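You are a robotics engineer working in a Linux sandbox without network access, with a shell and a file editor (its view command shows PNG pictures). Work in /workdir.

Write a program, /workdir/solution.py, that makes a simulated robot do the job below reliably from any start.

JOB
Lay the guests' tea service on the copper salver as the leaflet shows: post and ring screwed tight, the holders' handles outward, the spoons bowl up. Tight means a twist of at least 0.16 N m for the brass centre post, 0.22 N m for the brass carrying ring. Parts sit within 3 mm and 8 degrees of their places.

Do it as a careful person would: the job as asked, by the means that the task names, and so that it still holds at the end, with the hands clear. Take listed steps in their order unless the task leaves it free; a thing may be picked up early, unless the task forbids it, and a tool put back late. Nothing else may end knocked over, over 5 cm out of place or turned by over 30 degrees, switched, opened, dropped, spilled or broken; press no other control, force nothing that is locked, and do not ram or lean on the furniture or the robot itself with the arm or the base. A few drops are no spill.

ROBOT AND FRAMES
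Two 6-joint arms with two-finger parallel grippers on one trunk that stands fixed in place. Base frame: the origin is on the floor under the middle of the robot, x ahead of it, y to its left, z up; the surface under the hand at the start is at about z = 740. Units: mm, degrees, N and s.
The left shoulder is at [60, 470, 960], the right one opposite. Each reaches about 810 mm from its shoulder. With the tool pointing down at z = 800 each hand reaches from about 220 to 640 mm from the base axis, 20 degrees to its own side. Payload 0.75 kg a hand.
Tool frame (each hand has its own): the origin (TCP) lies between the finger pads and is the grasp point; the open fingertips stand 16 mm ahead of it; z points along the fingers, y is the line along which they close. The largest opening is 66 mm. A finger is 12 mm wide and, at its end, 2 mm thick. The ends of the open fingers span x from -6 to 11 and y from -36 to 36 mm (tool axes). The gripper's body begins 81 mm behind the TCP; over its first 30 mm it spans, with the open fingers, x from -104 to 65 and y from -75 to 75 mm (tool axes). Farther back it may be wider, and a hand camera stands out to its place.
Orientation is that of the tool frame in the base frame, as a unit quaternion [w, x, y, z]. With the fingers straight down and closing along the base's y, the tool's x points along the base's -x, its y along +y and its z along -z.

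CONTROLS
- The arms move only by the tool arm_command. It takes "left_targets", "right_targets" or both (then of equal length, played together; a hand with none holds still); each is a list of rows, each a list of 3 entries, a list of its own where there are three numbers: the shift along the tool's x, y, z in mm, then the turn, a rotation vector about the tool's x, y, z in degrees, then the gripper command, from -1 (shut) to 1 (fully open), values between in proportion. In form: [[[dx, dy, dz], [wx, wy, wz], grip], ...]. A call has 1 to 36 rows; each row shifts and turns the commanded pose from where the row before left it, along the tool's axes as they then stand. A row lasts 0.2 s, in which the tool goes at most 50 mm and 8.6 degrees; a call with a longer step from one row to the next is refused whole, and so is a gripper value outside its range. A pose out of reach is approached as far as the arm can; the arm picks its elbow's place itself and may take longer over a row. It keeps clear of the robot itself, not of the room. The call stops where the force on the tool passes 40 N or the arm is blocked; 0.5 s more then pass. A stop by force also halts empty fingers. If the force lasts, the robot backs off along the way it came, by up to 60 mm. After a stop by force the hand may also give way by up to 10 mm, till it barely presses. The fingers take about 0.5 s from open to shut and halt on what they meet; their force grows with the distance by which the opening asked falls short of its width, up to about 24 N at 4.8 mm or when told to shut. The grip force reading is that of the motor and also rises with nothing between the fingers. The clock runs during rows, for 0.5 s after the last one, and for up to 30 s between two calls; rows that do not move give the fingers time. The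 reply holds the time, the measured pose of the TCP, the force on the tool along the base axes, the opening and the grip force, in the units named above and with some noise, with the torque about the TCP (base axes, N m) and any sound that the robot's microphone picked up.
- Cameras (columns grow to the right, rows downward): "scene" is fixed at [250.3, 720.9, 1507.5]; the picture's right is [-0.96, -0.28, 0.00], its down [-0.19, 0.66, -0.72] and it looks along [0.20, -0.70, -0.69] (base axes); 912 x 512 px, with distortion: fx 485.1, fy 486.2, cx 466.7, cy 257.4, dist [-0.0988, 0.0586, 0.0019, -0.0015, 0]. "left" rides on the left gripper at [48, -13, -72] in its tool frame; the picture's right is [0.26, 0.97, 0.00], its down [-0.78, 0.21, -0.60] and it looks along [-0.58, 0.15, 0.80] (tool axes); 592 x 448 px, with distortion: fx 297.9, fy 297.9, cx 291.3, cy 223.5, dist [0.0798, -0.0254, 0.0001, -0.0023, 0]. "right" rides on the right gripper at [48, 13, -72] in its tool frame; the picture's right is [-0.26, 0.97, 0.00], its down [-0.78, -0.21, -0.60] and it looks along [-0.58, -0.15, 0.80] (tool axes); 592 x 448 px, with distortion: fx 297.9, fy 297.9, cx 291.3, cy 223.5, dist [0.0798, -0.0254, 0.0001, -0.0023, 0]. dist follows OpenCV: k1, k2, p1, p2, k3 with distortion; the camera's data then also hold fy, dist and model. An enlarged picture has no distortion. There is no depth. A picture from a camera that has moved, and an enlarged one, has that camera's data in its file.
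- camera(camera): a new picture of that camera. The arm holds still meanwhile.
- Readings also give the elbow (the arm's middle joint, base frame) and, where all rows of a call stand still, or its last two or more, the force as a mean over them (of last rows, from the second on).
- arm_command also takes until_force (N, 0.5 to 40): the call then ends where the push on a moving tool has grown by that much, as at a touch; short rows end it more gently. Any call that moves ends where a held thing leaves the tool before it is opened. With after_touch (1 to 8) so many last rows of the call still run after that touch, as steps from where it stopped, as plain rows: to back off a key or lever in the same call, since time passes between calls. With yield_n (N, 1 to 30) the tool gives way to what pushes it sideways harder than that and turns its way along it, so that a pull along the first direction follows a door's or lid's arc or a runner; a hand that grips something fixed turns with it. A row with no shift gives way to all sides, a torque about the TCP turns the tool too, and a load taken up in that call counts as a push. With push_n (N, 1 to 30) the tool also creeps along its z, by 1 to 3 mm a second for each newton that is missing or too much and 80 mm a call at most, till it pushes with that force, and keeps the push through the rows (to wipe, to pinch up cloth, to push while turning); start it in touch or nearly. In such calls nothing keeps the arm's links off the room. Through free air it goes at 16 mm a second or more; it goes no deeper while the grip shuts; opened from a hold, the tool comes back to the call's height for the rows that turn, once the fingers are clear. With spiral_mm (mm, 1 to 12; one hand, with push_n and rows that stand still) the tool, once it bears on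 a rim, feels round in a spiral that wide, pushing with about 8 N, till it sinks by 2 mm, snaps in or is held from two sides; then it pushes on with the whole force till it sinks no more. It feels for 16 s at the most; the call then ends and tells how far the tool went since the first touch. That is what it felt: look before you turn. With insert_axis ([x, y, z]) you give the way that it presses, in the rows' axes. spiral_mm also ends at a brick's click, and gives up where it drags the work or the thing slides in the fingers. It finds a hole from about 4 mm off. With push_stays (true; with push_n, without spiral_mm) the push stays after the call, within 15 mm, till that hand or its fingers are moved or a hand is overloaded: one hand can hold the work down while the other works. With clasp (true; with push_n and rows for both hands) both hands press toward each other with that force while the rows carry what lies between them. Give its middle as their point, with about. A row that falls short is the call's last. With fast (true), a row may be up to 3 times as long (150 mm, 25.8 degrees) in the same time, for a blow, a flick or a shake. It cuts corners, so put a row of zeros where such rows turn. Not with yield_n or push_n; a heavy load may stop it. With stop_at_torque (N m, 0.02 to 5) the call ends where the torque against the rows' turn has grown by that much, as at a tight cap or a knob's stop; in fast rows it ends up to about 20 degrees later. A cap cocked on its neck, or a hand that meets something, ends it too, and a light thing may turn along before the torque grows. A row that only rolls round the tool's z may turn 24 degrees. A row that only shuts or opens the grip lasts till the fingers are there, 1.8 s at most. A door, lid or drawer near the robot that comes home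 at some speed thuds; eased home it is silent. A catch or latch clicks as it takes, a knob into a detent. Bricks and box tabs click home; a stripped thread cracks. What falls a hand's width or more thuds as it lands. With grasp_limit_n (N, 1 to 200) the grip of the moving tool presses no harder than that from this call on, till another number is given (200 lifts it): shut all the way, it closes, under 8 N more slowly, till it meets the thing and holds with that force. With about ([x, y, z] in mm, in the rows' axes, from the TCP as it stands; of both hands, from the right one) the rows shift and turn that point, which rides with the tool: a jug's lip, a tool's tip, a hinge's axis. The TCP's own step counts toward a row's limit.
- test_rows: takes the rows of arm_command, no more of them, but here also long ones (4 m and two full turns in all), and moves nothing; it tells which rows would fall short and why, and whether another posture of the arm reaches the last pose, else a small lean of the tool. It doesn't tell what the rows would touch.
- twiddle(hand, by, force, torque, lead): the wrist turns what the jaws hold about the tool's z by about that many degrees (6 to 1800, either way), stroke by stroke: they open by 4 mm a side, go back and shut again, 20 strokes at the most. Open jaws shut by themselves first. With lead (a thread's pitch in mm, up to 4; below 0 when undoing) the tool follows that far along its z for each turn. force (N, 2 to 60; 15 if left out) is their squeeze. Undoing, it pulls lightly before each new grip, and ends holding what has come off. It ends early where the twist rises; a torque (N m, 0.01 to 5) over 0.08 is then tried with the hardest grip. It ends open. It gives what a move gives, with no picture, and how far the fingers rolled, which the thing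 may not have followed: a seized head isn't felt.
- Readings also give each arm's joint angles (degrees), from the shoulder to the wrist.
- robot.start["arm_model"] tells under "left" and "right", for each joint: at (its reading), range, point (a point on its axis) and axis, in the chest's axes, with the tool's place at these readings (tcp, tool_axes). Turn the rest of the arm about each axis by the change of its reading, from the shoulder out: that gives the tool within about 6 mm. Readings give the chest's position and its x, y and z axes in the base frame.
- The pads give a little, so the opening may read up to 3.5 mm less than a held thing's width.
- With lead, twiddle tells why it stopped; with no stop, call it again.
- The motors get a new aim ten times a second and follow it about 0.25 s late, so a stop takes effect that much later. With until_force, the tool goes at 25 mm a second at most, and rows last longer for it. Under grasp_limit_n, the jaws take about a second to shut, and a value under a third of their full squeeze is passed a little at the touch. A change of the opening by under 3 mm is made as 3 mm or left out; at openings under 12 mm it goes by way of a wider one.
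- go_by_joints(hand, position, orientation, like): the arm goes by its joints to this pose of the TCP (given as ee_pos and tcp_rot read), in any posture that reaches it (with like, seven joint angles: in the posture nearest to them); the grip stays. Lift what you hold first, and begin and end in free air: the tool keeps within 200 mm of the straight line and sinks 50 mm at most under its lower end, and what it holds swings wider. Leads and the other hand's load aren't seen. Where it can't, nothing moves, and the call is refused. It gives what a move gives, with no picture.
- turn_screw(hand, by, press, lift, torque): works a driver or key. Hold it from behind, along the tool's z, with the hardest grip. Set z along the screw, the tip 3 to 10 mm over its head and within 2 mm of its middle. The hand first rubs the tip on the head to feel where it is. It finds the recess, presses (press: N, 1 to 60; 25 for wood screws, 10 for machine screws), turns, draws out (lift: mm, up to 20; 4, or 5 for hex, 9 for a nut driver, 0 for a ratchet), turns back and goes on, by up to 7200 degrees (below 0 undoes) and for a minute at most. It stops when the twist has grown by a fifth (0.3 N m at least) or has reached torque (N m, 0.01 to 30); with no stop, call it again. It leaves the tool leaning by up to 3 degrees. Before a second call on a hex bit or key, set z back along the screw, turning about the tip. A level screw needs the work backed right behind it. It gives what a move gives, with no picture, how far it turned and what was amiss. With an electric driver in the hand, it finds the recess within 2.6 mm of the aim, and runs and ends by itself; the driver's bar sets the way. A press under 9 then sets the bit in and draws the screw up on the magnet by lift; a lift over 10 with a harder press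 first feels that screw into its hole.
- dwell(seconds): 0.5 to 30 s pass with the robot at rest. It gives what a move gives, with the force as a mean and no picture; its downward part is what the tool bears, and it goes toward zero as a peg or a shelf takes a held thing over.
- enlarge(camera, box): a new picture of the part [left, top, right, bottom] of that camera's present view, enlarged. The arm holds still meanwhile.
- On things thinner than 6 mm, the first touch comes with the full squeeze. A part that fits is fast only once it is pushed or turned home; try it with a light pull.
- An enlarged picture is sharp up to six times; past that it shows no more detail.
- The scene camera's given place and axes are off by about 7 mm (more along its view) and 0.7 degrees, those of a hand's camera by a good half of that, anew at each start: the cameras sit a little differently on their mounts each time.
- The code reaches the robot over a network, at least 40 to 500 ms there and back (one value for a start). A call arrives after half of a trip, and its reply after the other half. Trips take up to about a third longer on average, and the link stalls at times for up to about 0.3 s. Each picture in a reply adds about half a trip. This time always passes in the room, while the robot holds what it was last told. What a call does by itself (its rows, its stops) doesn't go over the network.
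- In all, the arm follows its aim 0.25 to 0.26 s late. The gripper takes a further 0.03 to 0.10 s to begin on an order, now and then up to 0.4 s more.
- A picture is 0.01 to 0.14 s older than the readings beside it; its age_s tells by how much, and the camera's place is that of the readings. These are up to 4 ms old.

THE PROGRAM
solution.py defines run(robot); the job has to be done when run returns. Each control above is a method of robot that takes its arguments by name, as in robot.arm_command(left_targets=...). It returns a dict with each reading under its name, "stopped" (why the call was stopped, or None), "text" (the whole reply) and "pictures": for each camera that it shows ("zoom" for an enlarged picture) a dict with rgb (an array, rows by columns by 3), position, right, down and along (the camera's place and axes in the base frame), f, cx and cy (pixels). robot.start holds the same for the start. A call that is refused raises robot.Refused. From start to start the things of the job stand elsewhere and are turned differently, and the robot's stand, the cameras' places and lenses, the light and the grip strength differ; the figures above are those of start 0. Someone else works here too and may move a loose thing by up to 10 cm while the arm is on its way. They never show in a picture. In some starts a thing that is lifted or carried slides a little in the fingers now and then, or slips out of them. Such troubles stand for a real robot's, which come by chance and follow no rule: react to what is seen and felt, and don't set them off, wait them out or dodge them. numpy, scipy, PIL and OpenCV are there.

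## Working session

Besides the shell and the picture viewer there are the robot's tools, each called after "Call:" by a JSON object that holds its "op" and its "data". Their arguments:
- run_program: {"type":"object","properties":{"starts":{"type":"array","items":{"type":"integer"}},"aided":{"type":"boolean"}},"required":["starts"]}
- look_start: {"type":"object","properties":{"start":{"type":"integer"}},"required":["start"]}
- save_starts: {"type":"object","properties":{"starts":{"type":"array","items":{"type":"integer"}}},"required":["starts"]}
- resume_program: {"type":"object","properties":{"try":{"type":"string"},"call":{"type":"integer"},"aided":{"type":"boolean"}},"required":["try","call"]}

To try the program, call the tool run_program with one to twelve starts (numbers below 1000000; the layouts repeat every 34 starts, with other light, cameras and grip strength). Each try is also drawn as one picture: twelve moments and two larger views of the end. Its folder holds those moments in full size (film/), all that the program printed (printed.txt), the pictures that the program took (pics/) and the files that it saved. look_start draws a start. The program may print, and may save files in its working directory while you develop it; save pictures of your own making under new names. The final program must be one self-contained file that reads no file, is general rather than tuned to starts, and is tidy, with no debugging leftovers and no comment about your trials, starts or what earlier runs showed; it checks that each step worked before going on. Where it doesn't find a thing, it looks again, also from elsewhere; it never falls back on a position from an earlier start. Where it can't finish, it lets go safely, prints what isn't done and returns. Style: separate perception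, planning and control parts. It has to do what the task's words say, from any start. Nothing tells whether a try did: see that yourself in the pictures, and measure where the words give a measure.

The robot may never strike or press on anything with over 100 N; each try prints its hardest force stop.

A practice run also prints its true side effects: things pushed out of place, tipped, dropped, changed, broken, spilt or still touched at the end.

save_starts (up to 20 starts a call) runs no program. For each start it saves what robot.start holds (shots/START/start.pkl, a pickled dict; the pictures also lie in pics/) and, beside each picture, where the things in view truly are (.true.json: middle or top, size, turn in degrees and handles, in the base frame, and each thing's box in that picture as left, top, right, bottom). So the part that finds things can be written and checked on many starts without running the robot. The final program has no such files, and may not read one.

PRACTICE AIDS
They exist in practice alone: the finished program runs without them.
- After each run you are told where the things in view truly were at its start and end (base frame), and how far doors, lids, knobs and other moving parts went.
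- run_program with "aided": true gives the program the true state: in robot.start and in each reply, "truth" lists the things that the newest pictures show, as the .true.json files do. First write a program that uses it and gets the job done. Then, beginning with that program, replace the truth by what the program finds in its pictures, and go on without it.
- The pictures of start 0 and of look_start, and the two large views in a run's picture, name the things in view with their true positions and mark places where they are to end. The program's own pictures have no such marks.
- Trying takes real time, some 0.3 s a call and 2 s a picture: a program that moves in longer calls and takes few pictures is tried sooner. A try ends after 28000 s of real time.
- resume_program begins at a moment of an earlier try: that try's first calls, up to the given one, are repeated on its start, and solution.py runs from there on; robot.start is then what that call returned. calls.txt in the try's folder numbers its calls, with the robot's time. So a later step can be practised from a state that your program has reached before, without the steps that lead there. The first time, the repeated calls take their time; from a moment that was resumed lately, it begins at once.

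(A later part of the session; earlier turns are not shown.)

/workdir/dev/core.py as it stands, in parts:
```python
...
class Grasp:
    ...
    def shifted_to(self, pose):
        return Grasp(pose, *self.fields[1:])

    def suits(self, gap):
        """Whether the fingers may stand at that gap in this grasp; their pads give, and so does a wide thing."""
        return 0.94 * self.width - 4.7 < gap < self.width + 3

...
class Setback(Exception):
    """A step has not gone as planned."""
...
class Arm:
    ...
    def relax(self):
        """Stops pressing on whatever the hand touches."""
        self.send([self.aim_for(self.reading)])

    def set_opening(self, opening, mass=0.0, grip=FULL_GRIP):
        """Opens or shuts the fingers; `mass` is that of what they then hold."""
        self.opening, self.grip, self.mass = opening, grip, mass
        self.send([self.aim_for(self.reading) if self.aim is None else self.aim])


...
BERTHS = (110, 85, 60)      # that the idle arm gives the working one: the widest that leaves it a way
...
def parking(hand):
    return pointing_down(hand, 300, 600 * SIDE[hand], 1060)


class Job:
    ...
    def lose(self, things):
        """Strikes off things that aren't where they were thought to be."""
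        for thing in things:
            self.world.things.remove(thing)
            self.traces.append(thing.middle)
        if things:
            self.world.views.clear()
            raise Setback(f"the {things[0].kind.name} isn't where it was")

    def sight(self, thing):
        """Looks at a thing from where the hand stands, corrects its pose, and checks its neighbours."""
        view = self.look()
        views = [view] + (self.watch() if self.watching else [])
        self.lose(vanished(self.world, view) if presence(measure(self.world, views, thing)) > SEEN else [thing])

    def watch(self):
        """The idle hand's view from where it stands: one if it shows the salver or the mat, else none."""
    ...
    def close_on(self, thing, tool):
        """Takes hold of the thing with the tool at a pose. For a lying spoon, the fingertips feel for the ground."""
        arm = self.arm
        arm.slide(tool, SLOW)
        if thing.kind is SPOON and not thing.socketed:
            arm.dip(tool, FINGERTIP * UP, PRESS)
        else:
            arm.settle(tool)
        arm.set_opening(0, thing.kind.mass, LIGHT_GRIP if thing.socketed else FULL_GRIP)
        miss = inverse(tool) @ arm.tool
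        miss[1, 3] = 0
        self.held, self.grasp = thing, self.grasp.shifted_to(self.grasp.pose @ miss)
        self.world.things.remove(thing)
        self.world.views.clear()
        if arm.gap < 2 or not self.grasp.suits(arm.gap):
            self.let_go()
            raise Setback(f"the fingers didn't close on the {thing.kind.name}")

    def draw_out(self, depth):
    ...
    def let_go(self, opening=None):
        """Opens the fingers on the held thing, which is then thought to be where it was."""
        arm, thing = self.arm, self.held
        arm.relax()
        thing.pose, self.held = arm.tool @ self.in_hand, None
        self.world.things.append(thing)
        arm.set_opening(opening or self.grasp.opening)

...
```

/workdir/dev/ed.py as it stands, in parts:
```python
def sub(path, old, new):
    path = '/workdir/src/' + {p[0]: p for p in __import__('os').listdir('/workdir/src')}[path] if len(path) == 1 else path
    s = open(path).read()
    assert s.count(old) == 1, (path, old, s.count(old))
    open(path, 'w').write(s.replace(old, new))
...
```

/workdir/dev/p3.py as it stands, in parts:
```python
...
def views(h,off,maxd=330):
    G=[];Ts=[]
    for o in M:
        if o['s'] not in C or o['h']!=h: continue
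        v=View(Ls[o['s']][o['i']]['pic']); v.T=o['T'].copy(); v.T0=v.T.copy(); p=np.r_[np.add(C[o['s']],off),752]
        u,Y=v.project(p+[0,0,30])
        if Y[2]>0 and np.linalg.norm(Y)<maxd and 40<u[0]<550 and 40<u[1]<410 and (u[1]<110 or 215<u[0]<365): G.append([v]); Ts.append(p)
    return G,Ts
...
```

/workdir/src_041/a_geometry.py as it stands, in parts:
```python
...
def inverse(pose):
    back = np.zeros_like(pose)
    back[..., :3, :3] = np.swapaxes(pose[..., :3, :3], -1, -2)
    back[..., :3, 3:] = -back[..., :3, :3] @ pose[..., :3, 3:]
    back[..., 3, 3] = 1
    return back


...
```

```bash
cd /workdir && for s in 75 76 77 78 79 80; do echo "== $s"; awk '/FILL inspect/{n++; buf=""} {buf=buf"\n"$0} END{print buf}' runs/041_start$s/out.txt | grep PLACE | sed -E 's/^\[[^]]*\] PLACE //; s/ yaw.*//' | tr '\n' ';' | cut -c1-900; echo; done; awk -F'[][ ]' '$2>=780 && $2<=850' runs/041_start79/out.txt | grep -vE "checkpoint|plan pull|settle|slide|locate" | cut -c1-170
```

```text
== 75
holder 0 off [1.1 0.5 0.4] tilt 0.7;holder 3 off [0.1 0.1 0.2] tilt 0.1;holder 1 off [-0.7 -1.   0.3] tilt 0.9;holder 2 off [-0.2 -0.7 -0.1] tilt 0.4;lid 0 off [ 1.7 -0.1 -0.6] tilt 0.2;lid 3 off [ 0.9  0.8 -0.6] tilt 0.2;lid 1 off [-2.1 -0.5 -1. ] tilt 0.7;lid 2 off [-0.9  1.2 -1. ] tilt 0.5;spoon 0 off [ 1.2  0.7 -0.2] tilt 1.9;spoon 1 off [ 0.7  1.7 -0.1] tilt 1.9;spoon 3 off [ 0.9  0.1 -0.3] tilt 0.3;spoon 2 off [-1.6 -1.3 -0.1] tilt 1.6;

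== 76
holder 0 off [-0.6 -1.1  0.1] tilt 0.5;holder 3 off [ 0.9  0.1 -0.1] tilt 0.7;holder 1 off [ 0.8 -0.8  0.6] tilt 0.9;holder 2 off [-0.9  0.1 -0.8] tilt 0.2;lid 0 off [ 0.6 -1.5 -0.5] tilt 0.3;lid 3 off [ 1.  -0.3 -1.6] tilt 0.3;lid 1 off [-0.1 -1.5 -0.6] tilt 0.1;lid 2 off [-1.2  0.9 -1.3] tilt 0.6;spoon 0 off [ 2.3  1.5 -0. ] tilt 4.0;spoon 1 off [-1.   2.1 -0.4] tilt 2.5;spoon 3 off [-1.4  1.7 -0.4] tilt 2.6;spoon 2 off [-2.3  1.6 -0.4] tilt 4.0;

== 77
holder 0 off [-0.2 -0.1  0.5] tilt 0.5;holder 3 off [-0.9  0.9  0.1] tilt 0.3;holder 1 off [-0.9 -0.3  0.4] tilt 0.3;holder 2 off [-1.3  0.1  0.5] tilt 0.4;lid 0 off [ 1.2 -0.6 -1. ] tilt 0.2;lid 3 off [-0.9  0.7 -0.7] tilt 0.3;lid 1 off [-0.3 -0.6 -0.9] tilt 0.3;lid 2 off [-1.9  0.4 -1. ] tilt 0.3;spoon 0 off [ 2.4  1.2 -0.5] tilt 3.3;spoon 1 off [-0.8  0.3 -0.4] tilt 0.6;spoon 3 off [-1.   1.3 -0.5] tilt 2.3;spoon 2 off [-2.3  1.4 -0.2] tilt 2.2;

== 78
holder 3 off [-0.   1.   0.3] tilt 0.3;holder 0 off [ 0.6 -0.3  0.5] tilt 0.2;holder 2 off [-0.8 -0.7  0.7] tilt 0.4;holder 1 off [ 0.1 -0.8  0.2] tilt 0.5;lid 3 off [-0.5  1.8 -0.6] tilt 0.4;lid 0 off [ 1.1  1.4 -0.7] tilt 0.3;lid 2 off [-0.9 -0.9 -0.8] tilt 0.2;lid 1 off [ 0.2  0.4 -0.9] tilt 0.4;spoon 0 off [ 4.6  3.  -0.6] tilt 7.4;spoon 1 off [ 3.4 -0.5 -0. ] tilt 3.4;spoon 3 off [-0.7  1.3 -0.5] tilt 2.0;spoon 2 off [-2.2  1.2 -0.1] tilt 3.9;

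== 79
holder 0 off [-0.5  0.7 -0.3] tilt 0.3;holder 3 off [-0.1  0.3  0.4] tilt 0.5;holder 1 off [0.2 0.3 0.5] tilt 0.5;holder 2 off [-0.8  0.6  0.1] tilt 0.5;lid 0 off [ 0.6  0.2 -1. ] tilt 0.5;lid 3 off [ 0.3  0.8 -1.2] tilt 0.1;lid 1 off [-0.7 -0.7 -1. ] tilt 0.5;lid 2 off [ 1.3  0.3 -1.1] tilt 0.3;spoon 0 off [-2.3 -0.9 -0.5] tilt 3.3;spoon 1 off [ 3.4 -1.7 -0.3] tilt 2.7;spoon 3 off [ 2.9  0.9 -0.3] tilt 2.8;spoon 2 off [ 1.5  2.3 -0.1] tilt 3.5;

== 80
holder 0 off [0.3 0.3 0.5] tilt 0.2;holder 3 off [-0.7  0.6  0.2] tilt 0.4;holder 1 off [ 0.2 -0.6  0.5] tilt 0.1;holder 2 off [0.1 0.  0.3] tilt 0.2;lid 0 off [ 0.1  0.2 -0.9] tilt 0.1;lid 3 off [-0.2  0.4 -1. ] tilt 0.4;lid 1 off [-0.7 -1.6 -0.8] tilt 0.1;lid 2 off [-0.1 -0.9 -1.1] tilt 0.4;spoon 0 off [ 1.   1.3 -0.1] tilt 0.5;spoon 1 off [-2.5  1.7 -0.3] tilt 5.2;spoon 3 off [ 2.3  1.5 -0. ] tilt 3.2;spoon 2 off [-2.   0.6 -0.2] tilt 2.9;

[781 1271s 152c]   held lid change [-0.4 -0.1  0.7  0.2 -0.1 -0. ] foot [-20.8  -0.4  29.8] dfoot [-0.5 -0.2  0.7] [413.7 167.6 859.9] t0.7 y-15 sup 0.73 pre 1.09 [112.] 
[781 1271s 152c]  release (2, '[413.3 167.3 849.2] t0.0 y-16', array([ 0.21,  0.74, -0.64]))
[783 1277s 156c]   held lid change [-0.  -0.   0.1 -0.   0.  -0.2] foot [-20.8  -0.3  30. ] dfoot [-0.   0.1  0.1] [412.3 166.8 866.3] t0.6 y-16 sup 0.68 pre 1.01 [113.] 
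[783 1277s 156c]  release (2, '[413.1 167.4 849.2] t0.0 y-16', array([ 0.21,  0.74, -0.64]))
[791 1291s 156c]    dip err [-0.87 -1.02 -8.07] F [-6.3, -8.9, 0.4]
[792 1292s 156c]   LOWER short -3.2
[794 1294s 156c]    grip 29.0 gap 28.5 0.1
[796 1297s 156c]    grip 40 gap 39.7 0.0
[797 1297s 158c]   seated lid [412.7 167.7 845.6] t0.5 y-15 moved [ 0.1  0.3 -0.8] sup 0.81 pre 1.19 [130.]
[797 1297s 159c] PLACE lid 2 off [ 0.8 -0.5 -3.6] tilt 0.5 yaw 166
[797 1297s 159c] FILL spoon 0
[797 1297s 159c] plan ('spoon', '[632.5  -6.8 751.6] t3.6 y91', 'left', np.float64(7.3), None)
[798 1308s 160c]  grip (np.int64(110), 'w', array(4.8), array([619.16,  -5.65, 851.7 ]), array([ 0.83, -0.2 , -0.52]))
[801 1315s 160c]   seated spoon [634.9  -5.3 751.3] t10.8 y-91 moved [ 2.3  1.5 -0.3] sup 0.8 pre 1.18 [69.]
[801 1315s 161c]  grip (np.int64(75), 'w', array(4.8), array([610.39,  -2.89, 850.32]), array([ 0.8 , -0.21, -0.57]))
[804 1320s 162c]   seated spoon [633.7  -6.6 751.8] t5.6 y84 moved [-1.2 -1.3  0.6] sup 0.66 pre 1.09 [111.]
[812 1334s 162c]    grip 0 gap 17.1 7.4
[814 1336s 162c]    grip 31.8 gap 31.9 0.1
[814 1336s 162c] SETBACK the fingers didn't close on the spoon
[816 1340s 162c]    grip 40 gap 40.0 0.2
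[816 1340s 162c] FILL spoon 0
[816 1340s 163c] plan ('spoon', '[643.1  -7.8 753.4] t10.9 y-17', 'left', np.float64(6.0), None)
[816 1340s 163c]  grip (np.int64(74), 'w', array(4.8), array([617.81,  -5.17, 851.8 ]), array([ 0.84, -0.22, -0.49]))
[820 1346s 163c]   seated spoon [634.4  -5.5 751.5] t6.8 y83 moved [-8.6  2.3 -1.9] sup 0.7 pre 1.12 [100.]
[820 1346s 164c]  grip (np.int64(111), 'w', array(4.8), array([616.48,  -3.29, 851.5 ]), array([ 0.78, -0.28, -0.55]))
[823 1351s 165c]   seated spoon [632.3  -6.3 751.8] t4.1 y-99 moved [-2.2 -0.9  0.2] sup 0.58 pre 0.87 [82.]
[827 1364s 165c]    grip 0 gap 9.3 6.4
[829 1366s 165c]    grip 31.8 gap 32.2 0.1
[829 1366s 165c] SETBACK the fingers didn't close on the spoon
[831 1370s 165c]    grip 40 gap 40.3 0.0
[831 1370s 165c] FILL spoon 0
[831 1370s 166c] plan ('spoon', '[648.3 -14.3 752.1] t6.7 y158', 'left', np.float64(8.2), None)
[831 1370s 166c]  grip (np.int64(110), 'w', array(4.8), array([629.92, -11.91, 851.38]), array([ 0.82, -0.3 , -0.48]))
[835 1376s 166c]   seated spoon [648.3 -14.3 752.1] t6.7 y158 moved [0. 0. 0.] sup 0.0 pre 0.0 [0.]
[835 1376s 166c] SETBACK the spoon isn't where it was
[847 1406s 170c]   seated spoon [561.3 231.1 756. ] t4.2 y57 moved [-0.1 -0.2 -0. ] sup 0.45 pre 0.34 [ 0. 49.  0.  0.]
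[847 1406s 170c]   seated spoon [428.4 233.3 756. ] t0.0 y0 moved [0. 0. 0.] sup 0.0 pre 0.0 [0. 0. 0. 0.]
[847 1406s 170c]   seated spoon [426.4 100.3 756. ] t3.8 y-155 moved [ 0.1 -0.1  0. ] sup 0.63 pre 0.74 [ 0. 17.  0.  0.]
[847 1406s 170c]   seated spoon [558.5  98.5 756. ] t4.0 y-27 moved [-0.7  0.1  0. ] sup 0.39 pre 0.35 [40. 48.  0.  0.]
[847 1406s 171c]   seated spoon [635.   -6.1 752. ] t8.0 y101 moved [ 2.7  0.7 -0. ] sup 0.64 pre 0.9 [63. 42. 57.  7.]
[847 1406s 171c] PLACE spoon None off [ -24.2 -123.5   -4.5] tilt 8.0 yaw 57
[847 1406s 171c] RECOGNISE [  74.34 -265.12] [ 234.34 -105.12] 0.88 True 4 views; missing [] 
[847 1406s 171c] FILL spoon 0
[847 1406s 172c] plan ('spoon', '[635.   -6.1 752. ] t8.0 y101', 'left', np.float64(5.8), None)
[848 1413s 172c]  grip (np.int64(111), 'w', array(4.8), array([615.07,  -6.06, 851.58]), array([ 0.81, -0.24, -0.54]))
```

```bash
cd /workdir/dev && cat > _e.py <<'EOF'
from ed import *
sub('f', '''        miss = inverse(tool) @ arm.tool
        miss[1, 3] = 0
        self.held, self.grasp = thing, self.grasp.shifted_to(self.grasp.pose @ miss)
        self.world.things.remove(thing)
        self.world.views.clear()
        if arm.gap < 2 or not self.grasp.suits(arm.gap):
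            self.let_go()
            raise Setback(f"the fingers didn't close on the {thing.kind.name}")
''', '''        self.world.views.clear()
        if arm.gap < 2 or not self.grasp.suits(arm.gap):
            arm.relax()
            arm.set_opening(self.grasp.opening)
            raise Setback(f"the fingers didn't close on the {thing.kind.name}")
        miss = inverse(tool) @ arm.tool
        miss[1, 3] = 0
        self.held, self.grasp = thing, self.grasp.shifted_to(self.grasp.pose @ miss)
        self.world.things.remove(thing)
''')
EOF
python3 _e.py; cd ..
cat src/a_geometry.py
```

```text
"""Lays the tea service on the copper salver, in the order of the leaflet.

The parts of the program: geometry, the models of the things, perception (edge fitting in the hand cameras, which
also calibrates the arms), planning (grasps, set-downs and paths), control (the soft arms) and the job itself.
Lengths are in mm and angles in radians; a pose is a 4 x 4 matrix in the robot's base frame.
"""
import collections
import functools
import itertools

import cv2
import numpy as np
from scipy.spatial import ConvexHull, cKDTree
from scipy.spatial.transform import Rotation

# ======================================================================================================================
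# Geometry
# ======================================================================================================================

DEG = np.pi / 180
X, Y, Z = 0, 1, 2
UP = np.array([0.0, 0.0, 1.0])


def turn(axis, angle):
    """Pose(s) turned about one of the coordinate axes."""
    angle = np.asarray(angle, float)
    i, j = (axis + 1) % 3, (axis + 2) % 3
    pose = np.zeros(angle.shape + (4, 4))
    pose[..., axis, axis] = pose[..., 3, 3] = 1
    pose[..., i, i] = pose[..., j, j] = np.cos(angle)
    pose[..., j, i] = np.sin(angle)
    pose[..., i, j] = -np.sin(angle)
    return pose


def shift(x=0.0, y=0.0, z=0.0):
    """Pose(s) shifted along the coordinate axes."""
    offset = np.stack(np.broadcast_arrays(x, y, z), -1)
    pose = np.tile(np.eye(4), offset.shape[:-1] + (1, 1))
    pose[..., :3, 3] = offset
    return pose


def to_pose(step):
    """Pose(s) from a shift and a rotation vector, six numbers each."""
    step = np.asarray(step, float)
    pose = shift(step[..., 0], step[..., 1], step[..., 2])
    pose[..., :3, :3] = Rotation.from_rotvec(step[..., 3:].reshape(-1, 3)).as_matrix().reshape(step.shape[:-1] + (3, 3))
    return pose


def to_step(pose):
    """The inverse of to_pose."""
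    spin = Rotation.from_matrix(pose[..., :3, :3].reshape(-1, 3, 3)).as_rotvec().reshape(pose.shape[:-2] + (3,))
    return np.concatenate([pose[..., :3, 3], spin], -1)


def inverse(pose):
    back = np.zeros_like(pose)
    back[..., :3, :3] = np.swapaxes(pose[..., :3, :3], -1, -2)
    back[..., :3, 3:] = -back[..., :3, :3] @ pose[..., :3, 3:]
    back[..., 3, 3] = 1
    return back


def carry(pose, points):
    """One point, or rows of points, moved by the pose(s)."""
    points = np.asarray(points)
    if points.ndim == 1:
        return pose[..., :3, :3] @ points + pose[..., :3, 3]
    return points @ np.swapaxes(pose[..., :3, :3], -1, -2) + pose[..., None, :3, 3]


def turned_about(point, spin):
    """The motion(s) that turn by a rotation vector about a point."""
    motion = to_pose(np.concatenate([np.zeros_like(spin), spin], -1))
    motion[..., :3, 3] = point - (motion[..., :3, :3] @ np.asarray(point, float)[..., None])[..., 0]
    return motion


def norm(vectors):
    return np.sqrt(np.sum(np.square(vectors), -1))


def unit(vectors):
    return vectors / (norm(vectors)[..., None] + 1e-12)


def wrap(angle, period=2 * np.pi):
    return (angle + period / 2) % period - period / 2


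def tilt_of(pose):
    return np.arccos(np.clip(pose[..., 2, 2], -1, 1))


def yaw_of(pose):
    return np.arctan2(pose[..., 1, 0], pose[..., 0, 0])


def grid(*ranges):
    """All combinations of the values, as one flat array for each range."""
    return [axis.ravel() for axis in np.meshgrid(*ranges, indexing="ij")]


def circle(count):
    return np.arange(count) * 2 * np.pi / count


def sparse(points, spacing):
    """One of the points from each cell of a grid."""
    return points[np.unique(np.round(points / spacing), axis=0, return_index=True)[1]]


# The arm: waist, shoulder, elbow, forearm roll, wrist pitch, wrist roll.
SIDE = {"left": 1, "right": -1}
SHOULDER = {hand: np.array([60.0, 470.0 * side, 960.0]) for hand, side in SIDE.items()}
ELBOW_OFFSET, UPPER_ARM, FOREARM, HAND_LENGTH = 59.55, 300.0, 300.0, 199.7
UPPER_SPAN, UPPER_CRANK = np.hypot(ELBOW_OFFSET, UPPER_ARM), np.arctan2(ELBOW_OFFSET, UPPER_ARM)
FULL_OPENING, FINGERTIP = 66.0, 16.0
CAMERA_MOUNT = {
    "left": shift(48.3, -12.8, -72.05) @ turn(Z, -104.86 * DEG) @ turn(X, 36.61 * DEG) @ turn(Z, np.pi),
    "right": shift(48.3, 12.8, -72.67) @ turn(Z, -75.14 * DEG) @ turn(X, 36.61 * DEG) @ turn(Z, np.pi),
}


def joint_frames(hand, q):
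    """The frames of the six joints and that of the tool."""
    waist = shift(*SHOULDER[hand]) @ turn(Z, q[..., 0])
    shoulder = waist @ turn(Y, q[..., 1])
    elbow = shoulder @ shift(ELBOW_OFFSET, 0, UPPER_ARM) @ turn(Y, q[..., 2])
    forearm = elbow @ shift(z=FOREARM) @ turn(Z, q[..., 3])
    wrist = forearm @ turn(Y, q[..., 4])
    roll = wrist @ turn(Z, q[..., 5])
    return waist, shoulder, elbow, forearm, wrist, roll, roll @ shift(z=HAND_LENGTH)


def tool_pose(hand, q):
    return joint_frames(hand, q)[-1]


def joint_axes(frames):
    """A point on each joint's axis, and the direction of that axis."""
    points = np.stack([frame[..., :3, 3] for frame in frames[:6]], -2)
    return points, np.stack([frame[..., :3, axis] for frame, axis in zip(frames, (Z, Y, Y, Z, Y, Z))], -2)


def jacobian(hand, q, point):
    """How a point that rides with the tool shifts, and how the tool turns, for each joint's motion."""
    points, axes = joint_axes(joint_frames(hand, q))
    return np.vstack([np.cross(axes, point - points).T, axes.T])


def weight_torques(hand, q):
    """The torque (N m) that the arm's own weight puts on each joint."""
    frames = joint_frames(hand, q)
    points, axes = joint_axes(frames)
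    loads = ((0.8, points[..., 1:3, :].mean(-2), 2), (0.8, points[..., 2:4, :].mean(-2), 3),
             (0.9, carry(frames[-1], [-12.0, 0.0, -110.0]), 6))
    torques = np.zeros(q.shape)
    for mass, centre, joints in loads:
        levers = np.cross(centre[..., None, :] - points, -9.81e-3 * mass * UP)
        torques[..., :joints] += np.sum(levers * axes, -1)[..., :joints]
    return torques


def lever_of(hand, q):
    """How far out from the shoulder the tool is."""
    return norm((tool_pose(hand, q)[..., :3, 3] - SHOULDER[hand])[..., :2])


def effort(hand, q, mass):
    """The torque (N m) that the shoulder's motor bears with so many kg in the hand."""
    return np.abs(weight_torques(hand, q)[..., 1]) + 9.81e-3 * mass * lever_of(hand, q)


def wrist_of(pose):
    return pose[..., :3, 3] - HAND_LENGTH * pose[..., :3, 2]


def joints_for(hand, pose):
    """The joint angles for the tool pose(s), elbow up; NaN where the arm is too short."""
    reach = wrist_of(pose) - SHOULDER[hand]
    cosine = (np.sum(reach ** 2, -1) - UPPER_SPAN ** 2 - FOREARM ** 2) / (2 * UPPER_SPAN * FOREARM)
    bend = np.arccos(np.where(np.abs(cosine) < 1, cosine, np.nan))
    waist = np.arctan2(reach[..., 1], reach[..., 0])
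    shoulder = (np.arctan2(norm(reach[..., :2]), reach[..., 2]) - UPPER_CRANK
                - np.arctan2(FOREARM * np.sin(bend), UPPER_SPAN + FOREARM * cosine))
    return with_wrist(waist, shoulder, bend + UPPER_CRANK, pose)


def with_wrist(waist, shoulder, elbow, pose):
    """All six joint angles, the last three chosen to give the tool the pose's orientation."""
    rest = turn(Y, -shoulder - elbow) @ turn(Z, -waist) @ pose
    return np.stack(np.broadcast_arrays(waist, shoulder, elbow, np.arctan2(rest[..., 1, 2], rest[..., 0, 2]),
                                        tilt_of(rest), np.arctan2(rest[..., 2, 1], -rest[..., 2, 0])), -1)
```

```bash
cd /workdir && cat src/b_models.py
```

```text
# ======================================================================================================================
# Models of the things and of the gripper
# ======================================================================================================================

TABLE_Z, MAT_Z = 740.0, 752.0
MAT_EXTENT = np.array([[-149.0, -359.0], [168.4, 357.4]])      # in the mat's frame, whose origin is under the salver
LEAFLET_FOOT, LEAFLET_SPAN = 198.0, (-260.0, 345.0)            # the strip behind the mat in which the leaflet leans
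SALVER_RADIUS, SALVER_FLOOR = 126.0, 4.0
EDGE_SPACING = 1.5


class Piece:
    """A turned piece: its profile (radius, height) runs from below, round the outside, to the top."""

    def __init__(self, profile, place=np.eye(4), solid=True, clarity=1.0, crease=25 * DEG):
        self.profile, self.place = np.array(profile, float), place
        self.solid, self.clarity, self.crease = solid, clarity, crease
        self.steps = np.diff(self.profile, axis=0)
        self.normals = unit(np.column_stack([self.steps[:, 1], -self.steps[:, 0]]))

    def rims(self):
        """Samples of its circular edges: point, tangent, the normals of both faces, whether sharp, clarity."""
        linear, rows = self.place[:3, :3], []
        for (radius, height), below, above in zip(self.profile[1:-1], self.normals[:-1], self.normals[1:]):
            angle = circle(max(10, int(2 * np.pi * radius * norm(linear[:, 0]) / EDGE_SPACING)))
            out = np.column_stack([np.cos(angle), np.sin(angle), 0 * angle])
            faces = [(out * across + UP * along) @ np.linalg.inv(linear) for across, along in (below, above)]
            sharp = np.full(len(angle), below @ above < np.cos(self.crease))
            rows.append(np.column_stack([carry(self.place, out * radius + UP * height), np.cross(UP, out) @ linear.T,
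                                         *faces, sharp, np.full(len(angle), self.clarity)]))
        return rows

    def flanks(self):
        """Samples along its sides, whose outline depends on the view: radius, height, direction, side, clarity."""
        rows = []
        for start, step in zip(self.profile, self.steps):
            count = int(round(norm(step) / EDGE_SPACING)) if abs(step[1]) > 0.01 else 0
            rows += [(*(start + step * (i + 0.5) / count), *step, side, self.clarity)
                     for i in range(count) for side in (-1, 1)]
        return np.array(rows).reshape(-1, 6)

    def skin(self, spacing):
        points = []
        for start, step in zip(self.profile, self.steps):
            for radius, height in np.linspace(start, start + step, int(norm(step) / spacing) + 1, endpoint=False):
                angle = circle(int(2 * np.pi * radius / spacing) + 2)
                points.append(np.column_stack([radius * np.cos(angle), radius * np.sin(angle), height + 0 * angle]))
        return carry(self.place, np.vstack(points + [[[0, 0, self.profile[-1, 1]]]]))


def rod(start, end, radius):
    """A round bar in the x-z plane."""
    dx, dz = np.subtract(end, start)
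    return Piece([(radius, 0), (radius, np.hypot(dx, dz))], shift(start[0], 0, start[1]) @ turn(Y, np.arctan2(dx, dz)))


def line(start, end, faces=(UP, UP), sharp=True, spacing=EDGE_SPACING):
    """Samples of a straight edge, in the form of Piece.rims."""
    start, end = np.array(start, float), np.array(end, float)
    points = np.linspace(start, end, max(2, int(norm(end - start) / spacing)))
    return np.column_stack([points, np.tile([*unit(end - start), *faces[0], *faces[1], sharp, 1], (len(points), 1))])


class Shape:
    """The edges that a rigid thing shows to a camera, and what it hides from it."""

    def __init__(self, pieces=(), lines=()):
        self.pieces = list(pieces)
        self.rims = np.vstack([rows for piece in self.pieces for rows in piece.rims()] + list(lines))
        self.places = np.array([piece.place for piece in self.pieces]).reshape(-1, 4, 4)
        self.backs = np.linalg.inv(self.places)
        flanks = [np.insert(piece.flanks(), 0, i, 1) for i, piece in enumerate(self.pieces)]
        self.flanks = np.vstack(flanks + [np.zeros((0, 7))])
        self.cones = np.array([(i, *(start - 0.15 * normal), *step) for i, piece in enumerate(self.pieces) if piece.solid
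                               for start, step, normal in zip(piece.profile, piece.steps, piece.normals)]).reshape(-1, 5)
        self.centre = (self.rims[:, :3].min(0) + self.rims[:, :3].max(0)) / 2
        self.radius = norm(self.rims[:, :3] - self.centre).max() + 1

    def edges(self, eye, spacing):
        """The edge samples that are seen from the eye, about `spacing` apart: points, tangents, clarity."""
        rims, flanks = (rows[(np.arange(len(rows)) * 0.618034) % 1 < EDGE_SPACING / spacing]
                        for rows in (self.rims, self.flanks))
        first, second = (np.sum(rims[:, i:i + 3] * (eye - rims[:, :3]), 1) > 0 for i in (6, 9))
        rims = rims[(first != second) | (first & (rims[:, 12] > 0))]
        index = flanks[:, 0].astype(int)
        radius, height, widening, rise, side, clarity = flanks[:, 1:].T
        local = carry(self.backs, eye)[index]
        cosine = (radius + widening / rise * (local[:, 2] - height)) / (norm(local[:, :2]) + 1e-9)
        angle = np.arctan2(local[:, 1], local[:, 0]) + side * np.arccos(np.clip(cosine, -1, 1))
        points, tangents = (np.einsum("nij,nj->ni", self.places[index, :3, :3],
                                      np.column_stack([r * np.cos(angle), r * np.sin(angle), z]))
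                            for r, z in ((radius, height), (widening, rise)))
        outline = np.column_stack([points + self.places[index, :3, 3], tangents, clarity])[np.abs(cosine) < 1]
        samples = np.vstack([rims[:, [0, 1, 2, 3, 4, 5, 13]], outline])
        return samples[~self.hides(samples[:, :3], eye)]

    def hides(self, points, eye):
        """Whether the thing stands between the eye and each of the points."""
        rays = points - eye
        nearest = np.clip(rays @ (self.centre - eye) / np.sum(rays ** 2, 1), 0, 1)
        hidden = norm(eye + nearest[:, None] * rays - self.centre) < self.radius
        if not hidden.any():
            return hidden
        index = self.cones[:, 0].astype(int)
        radius, height, widening, rise = self.cones[:, 1:].T
        rise = np.where(np.abs(rise) < 1e-3, 1e-3, rise)
        ex, ey, ez = carry(self.backs, eye)[index].T
        dx, dy, dz = (rays[hidden] @ self.backs[index, axis, :3].T for axis in (X, Y, Z))
        at_eye, growth = radius + widening / rise * (ez - height), widening / rise * dz
        a, b = dx * dx + dy * dy - growth ** 2 + 1e-12, dx * ex + dy * ey - at_eye * growth
        square = b * b - a * (ex * ex + ey * ey - at_eye ** 2)
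        root, end, hit = np.sqrt(np.maximum(square, 0)), 1 - 0.8 / norm(rays[hidden])[:, None], False
        for along in ((-b - root) / a, (-b + root) / a):
            level = (ez + along * dz - height) / rise
            hit = hit | ((square > 0) & (level >= 0) & (level <= 1) & (along > 0) & (along < end)).any(1)
        hidden[hidden] = hit
        return hidden


class Blocks:
    """A body made of convex blocks, each given by its corners."""

    def __init__(self, blocks):
        self.corners = np.vstack(blocks).astype(float)
        hulls = [ConvexHull(block) for block in blocks]
        self.faces = [np.unique(hull.equations.round(4), axis=0).astype(np.float32) for hull in hulls]
        self.triangles = np.vstack([hull.points[hull.simplices] for hull in hulls])

    def contains(self, points, margin=0.0):
        return np.any([(points @ faces[:, :3].T + faces[:, 3]).max(1) < margin for faces in self.faces], 0)

    def hides(self, points, eye, margin):
        hidden = np.zeros(len(points), bool)
        for faces in self.faces:
            rate = (points - eye) @ faces[:, :3].T
            crossing = (margin - faces[:, :3] @ eye - faces[:, 3]) / np.where(rate == 0, 1e-9, rate)
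            enters, leaves = np.where(rate < 0, crossing, 0).max(1), np.where(rate >= 0, crossing, 1).min(1)
            hidden |= np.maximum(enters, 0) < np.minimum(leaves, 1)
        return hidden

    def skin(self, spacing):
        """Points on its surface, the corners among them."""
        points = []
        for triangle in self.triangles:
            count = int(norm(triangle - np.roll(triangle, 1, 0)).max() / spacing * 2) + 2
            a, b = grid(np.arange(count + 1), np.arange(count + 1))
            points.append(np.column_stack([a, b, count - a - b])[a + b <= count] @ triangle / count)
        points = np.vstack(points)
        return np.vstack([self.corners, sparse(points[~self.contains(points, -0.5)], spacing)])


def box(xs, ys, zs):
    return np.column_stack(grid(xs, ys, zs))


# The finger on the +y side, with y counted from half the opening. Sections: z, least and most x, least and most y.
FINGER_SECTIONS = np.array([(16, -1.6, 8.5, 0.3, 2.3), (-20, -14.2, 16, 3.9, 17.3), (-37, -21, 20, 5.4, 24),
                            (-45, -28, 28, 6, 26), (-55, -29, 29, 7, 26), (-60, -21, 21, 7, 26), (-75, -20, 20, 7, 26)])
FINGER = Blocks([np.vstack([box(row[1:3], row[3:], row[:1]) for row in FINGER_SECTIONS[a:b]])
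                 for a, b in ((0, 3), (2, 6), (5, 7))])
FINGER_OUTLINE = [(16, 17.33, -20), (8.46, 2.28, 16), (8.46, 0.57, 16), (-1.54, 0.57, 16), (-20.9, 5.82, -40)]
GRIPPER_BODY = {hand: Blocks([
    box((-18, 18), (-75, 75), (-98, -74)), box((-30, 30), (-75, 75), (-101, -95)), box((-38, 15), (-22, 22), (-135, -88)),
    box((18, 45), (-9 * side, -18 * side), (-89, -81)),
    np.array([(x, y * side, z) for x, z in ((54, -69), (65, -81), (52, -93), (41, -80)) for y in (-4, -24)]),
    np.array([(x, y, z) for x, z in ((-101, -95), (-111, -117), (-76, -139), (-38, -139), (-38, -116)) for y in (-23, 23)]),
    np.vstack([box((-42, 42), (-20, 20), (-225, -133)), box((-20, 20), (-42, 42), (-225, -133))])])
    for hand, side in SIDE.items()}
FINGER_SKIN, BODY_SKIN = FINGER.skin(5.5), {hand: body.skin(12) for hand, body in GRIPPER_BODY.items()}
FOREARM_SKIN = Piece([(28, -200), (28, 0)]).skin(25)


def on_finger(points, opening):
    """Points of the tool frame, in the frame of the finger on their side."""
    folded = points.copy()
    folded[..., 1] = np.abs(folded[..., 1]) - opening / 2
    return folded


def fingers_hide(points, eye, opening, margin):
    return np.any([FINGER.hides(points * flip - [0, opening / 2, 0], eye * flip - [0, opening / 2, 0], margin)
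                   for flip in np.array([[1, 1, 1], [1, -1, 1]])], 0)


def pinch(points, opening):
    """How wide the fingers stand when they have closed on points of the tool's frame, and where their middle is."""
    low, high, face = (np.interp(-points[:, 2], -FINGER_SECTIONS[:, 0], FINGER_SECTIONS[:, i]) for i in (1, 2, 3))
    caught = (points[:, 2] < FINGERTIP) & (points[:, 0] > low) & (points[:, 0] < high) & (np.abs(points[:, 1]) < opening / 2 + face)
    one, other = (np.max(side * points[caught, 1] - face[caught], initial=-opening) for side in (1, -1))
    return one + other, (one - other) / 2


def fingers_shape(opening):
    outlines = [np.add(FINGER_OUTLINE, [0, opening / 2, 0]) * [1, side, 1] for side in (1, -1)]
    return Shape(lines=[line(a, b, (-UP, -UP)) for outline in outlines for a, b in zip(outline, outline[1:])])


class Site:
    """A place to pinch a thing: the point between the pads, the width, and the ways that the fingers may close.

    `headings` are the directions of the closing line about the thing's axis. `depth` tells how far the fingertips pass
    the point, and `aside` where it lies along the tool's x. `hold` is the cost of an insecure grip, and `swivel` that of
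    each radian the tool leans. The grip may come out wider by `slack`, as on a curved wall, and the open fingers have
    `spare` more room than the width.
    """

    def __init__(self, point, width, headings=(0.0,), depth=11.0, hold=0.0, swivel=0.5, aside=3.0, slack=0.0, spare=16.0):
        self.point, self.width, self.headings, self.depth = np.array(point, float), width, headings, depth
        self.hold, self.swivel, self.aside, self.slack = hold, swivel, aside, slack
        self.opening = min(width + spare, FULL_OPENING)


class Kind:
    """A kind of part. `rests` are its leans when it lies loose, and `period` the turn that maps it onto itself.

    From a lean of `rights_from` it still comes upright by itself.
    """

    def __init__(self, name, count, pieces, sites, rests, period=0.0, lines=(), bulk=None, mass=0.08, rights_from=0):
        self.name, self.count, self.sites, self.rests, self.period, self.mass = name, count, sites, rests, period, mass
        self.rights_from = rights_from
        self.shape = Shape(pieces, lines)
        self.skin, self.fine_skin = (np.vstack([piece.skin(step) for piece in bulk or pieces]) for step in (4.5, 1.8))
        hull = ConvexHull(self.skin)
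        self.hull, self.faces = self.skin[hull.vertices], hull.equations[::4]
        self.height = self.skin[:, 2].max()
        self.templates = {}


def make_mat():
    (x0, y0), (x1, y1) = MAT_EXTENT
    corners, lines = np.array([(x0, y0, 0), (x1, y0, 0), (x1, y1, 0), (x0, y1, 0), (x0, y0, 0)]), []
    for a, b in zip(corners, corners[1:]):
        out, down = unit(np.cross(b - a, UP)), (TABLE_Z - MAT_Z) * UP
        lines += [line(a, b, (UP, out), False), line(a + down, b + down, (-UP, out), False)]
    return Shape([Piece([(0, 0), (11, 0), (11, 32), (4.6, 32), (4.6, 2)], place) for place in STANDS], lines)


def make_salver():
    pieces = [Piece([(0, 0), (119, 0), (126, 14), (122.8, 14), (118, 4), (0, 4)]),
              Piece([(17, 4), (16, 4), (14, 12), (3.9, 12), (3.9, 21), (3, 22), (0, 22)])]
    pieces += [Piece([(25, 0), (24, 0), (24, 7), (21.8, 7), (21, 0)], seat) for seat in SEATS]
    return Shape(pieces + [Piece([(8.4, 0), (7.4, 0), (7.4, 40), (6.1, 40), (5.2, 20)], tube) for tube in TUBES])


HANDLE_BENDS = [(28, 16.8), (43.8, 18.4), (48.3, 22.7), (48.3, 35.8), (43.8, 40.2), (28, 39.1)]


def make_handles(spins):
    """Samples along the middle of a holder's handle, turned by each of the spins: point, tangent, weight, spin's number.

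    The upper part weighs more, as the lower one mirrors the copper.
    """
    bar = np.vstack([line((a[0], 0, a[1]), (b[0], 0, b[1]))[:-1] for a, b in zip(HANDLE_BENDS, HANDLE_BENDS[1:])])
    bar = bar[bar[:, 0] > 30]
    weights = np.where(bar[:, 2] > 30, 1, 0.3)
    return np.vstack([np.column_stack([carry(pose, bar[:, :3]), carry(pose, bar[:, 3:6]), weights / weights.sum(), np.full(len(bar), i)])
                      for i, pose in enumerate(turn(Z, spins))])


def make_holder():
    body = [(0, 0), (20, 0), (20, 9.2), (28, 9.2), (28, 42)]
    handle = [rod(a, b, 2.4) for a, b in zip(HANDLE_BENDS, HANDLE_BENDS[1:])]
    walls = [Site([26.7 * np.cos(a), 26.7 * np.sin(a), 37], 2.6, [a, a + np.pi], 6, 1.5, 1.0, slack=3.0, spare=13)
             for a in np.outer([1, -1], [90, 120, 135, 145, 150, 155, 160]).ravel() * DEG]
    return Kind("holder", 4, [Piece(body + [(26.4, 42), (25.5, 40.7), (25.5, 13), (0, 13)])] + handle,
                [Site((0, 0, 31), 56, circle(24)), Site((0, 0, 36), 56, circle(24), 6, 0.4)] + walls, (0, 90, 180), 2 * np.pi,
                bulk=[Piece(body + [(25.4, 42)])] + handle)


def make_glass():
    body = [(0, 0), (17.6, 0), (22.4, 6), (24.5, 17), (20.8, 45.5), (21.2, 55.5), (24.7, 71.6), (28.6, 86)]
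    band = Piece([(27.1, 81.6), (27.5, 81.5), (28.6, 86), (28.2, 86.1), (27.1, 81.6), (27.5, 81.5)], crease=np.pi)
    return Kind("glass", 4, [Piece(body, solid=False, clarity=0.35, crease=np.pi), band],
                [Site((0, 0, 82), 57, depth=12, swivel=1.5), Site((0, 0, 50), 41.5, depth=9, hold=0.7, swivel=0.2)],
                (0, 86, 180), bulk=[Piece(body + [(27, 86)])])


def make_lid():
    profile = [(0, 0), (24, 0), (24, 5.8), (29, 5.8), (29, 7.3), (22.3, 14.2), (13, 18.7), (3.5, 21), (6.5, 25), (6.5, 33),
               (2.5, 37), (0, 37)]
    sites = [Site((0, 0, 29), 13, depth=6), Site((0, 0, 6.6), 58, depth=4, hold=1.5), Site((0, 0, 6.6), 58, depth=9, hold=1.2)]
    return Kind("lid", 4, [Piece(profile, crease=33 * DEG)], sites, (0, 131), rights_from=50)


def make_post():
    profile = [(0, 0), (13.3, 0), (13.1, 11.6), (7.7, 11.6), (5.7, 19), (5.7, 66), (13.8, 66), (13.8, 80), (3.8, 80),
               (3.8, 123), (3, 124), (0, 124)]
    return Kind("post", 1, [Piece(profile)], [Site((0, 0, 73), 27.6, aside=0)], (0, 90), mass=0.24)


def make_ring():
    angle = np.arange(14) * np.pi / 6
    hoop = Piece(np.column_stack([16.8 + 3.3 * np.cos(angle), 3.3 * np.sin(angle)]), shift(z=33) @ turn(X, np.pi / 2),
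                 crease=np.pi)
    sites = [Site((0, 0, 49.8), 6.6, FLAT, 8, aside=1, spare=24)] + [
        Site((0, 0, 33), 40.2, (0, np.pi), depth, hold, aside=aside)
        for depth, hold, aside in ((12, 0.3, 3.5), (20, 0.7, 3.5), (3, 1.3, 3.5), (3, 1.3, 6))]
    return Kind("ring", 1, [Piece([(4, 2), (5.2, 0), (10.55, 0), (8.7, 12), (5, 16), (0, 16)]), hoop], sites, (0, 99), np.pi)


def make_dish():
    outside, tube = [(0, 0), (26, 0), (34, 7), (38, 22)], [(9, 1.2), (9, 34), (4.2, 34), (4.2, 1)]
    return Kind("dish", 1, [Piece(outside + [(36.7, 22), (33, 7.8), (25.7, 1.2)] + tube, crease=38 * DEG)],
                [Site((0, 0, 27), 18, depth=8)], (0, 158))


def make_spoon():
    angle = np.linspace(0, np.pi / 2, 6)
    back = np.column_stack([9.3 * np.sin(angle), -4.6 * np.cos(angle)])
    bowl = Piece(np.vstack([back, back[::-1] * [0.93, 0.85]]),
                 shift(0, 2.6, 89.6) @ turn(X, -np.pi / 2) @ np.diag([1, 1.645, 1, 1]), crease=50 * DEG)
    stem = [(4.07, 0), (3.8, 45), (2.0, 73.6)]
    lines = [line((sx * r0, sy * 1.1, z0), (sx * r1, sy * 1.1, z1), ((sx, 0, 0), (0, sy, 0)), False)
             for (r0, z0), (r1, z1) in zip(stem, stem[1:]) for sx in (1, -1) for sy in (1, -1)]
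    lines += [line((-3.6, sy * 1.1, 0), (3.6, sy * 1.1, 0), (-UP, (0, sy, 0)), False) for sy in (1, -1)]
    angle = np.linspace(-np.pi / 2, np.pi / 2, 11)
    bulk = [Piece(np.column_stack([9.3 * np.cos(angle), 89.6 + 15.3 * np.sin(angle)]), np.diag([1, 0.25, 1, 1])),
            Piece(stem, np.diag([1, 0.3, 1, 1]))]
    sites = [Site((0, 0, 90), 4.8, FLAT, 10, spare=27), Site((0, 0, 92), 4.8, FLAT, 5, 1.0, spare=27),
             *(Site((0, 0, 55), 7.2, (0, np.pi), 0.8, 6.0, aside=aside, spare=20) for aside in (-0.8, 7.7))]
    return Kind("spoon", 4, [bowl], sites, (0, 90), np.pi, lines, bulk, 0.02)


FLAT = (np.pi / 2, -np.pi / 2)      # the headings that pinch a thing in the x-z plane by its faces
STANDS = shift(144.6, -135.0 - 42.0 * np.arange(4))
SEATS = turn(Z, circle(4)) @ shift(80, 0, SALVER_FLOOR)
TUBES = turn(Z, circle(4) + np.pi / 4) @ shift(94, 0, SALVER_FLOOR) @ turn(Z, np.pi / 2)
MAT, SALVER = make_mat(), make_salver()
MAT_SKIN, SALVER_SKIN = (np.vstack([piece.skin(4.5) for piece in shape.pieces]) for shape in (MAT, SALVER))
SALVER_SKIN = SALVER_SKIN[SALVER_SKIN[:, 2] > SALVER_FLOOR + 1]
SPOON_SPIN = 0.0        # the leaflet turns the hollow of each bowl along a radius of the salver
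POST, DISH, RING, HOLDER = make_post(), make_dish(), make_ring(), make_holder()
GLASS, LID, SPOON = make_glass(), make_lid(), make_spoon()
# The leaflet: where the things of each kind go in the salver's frame, in the order of its steps.
LAYOUT = {POST: shift(z=[12]), DISH: shift(z=[92]), RING: shift(z=[126]), HOLDER: SEATS, GLASS: SEATS @ shift(z=13),
          LID: SEATS @ shift(z=93.2), SPOON: TUBES}
KINDS = tuple(LAYOUT)
TIGHT = {POST: 0.16, RING: 0.22}        # N m
THREAD_DEPTH = 5.0                      # from where a thread takes hold to where it is home
GLASS_BAND = carry(turn(Z, circle(40)), [28.0, 0, 83.8])
HANDLE_SPINS = wrap(circle(240))
HANDLES, HOLDER_CUP = make_handles(HANDLE_SPINS), Shape(HOLDER.shape.pieces[:1])
```

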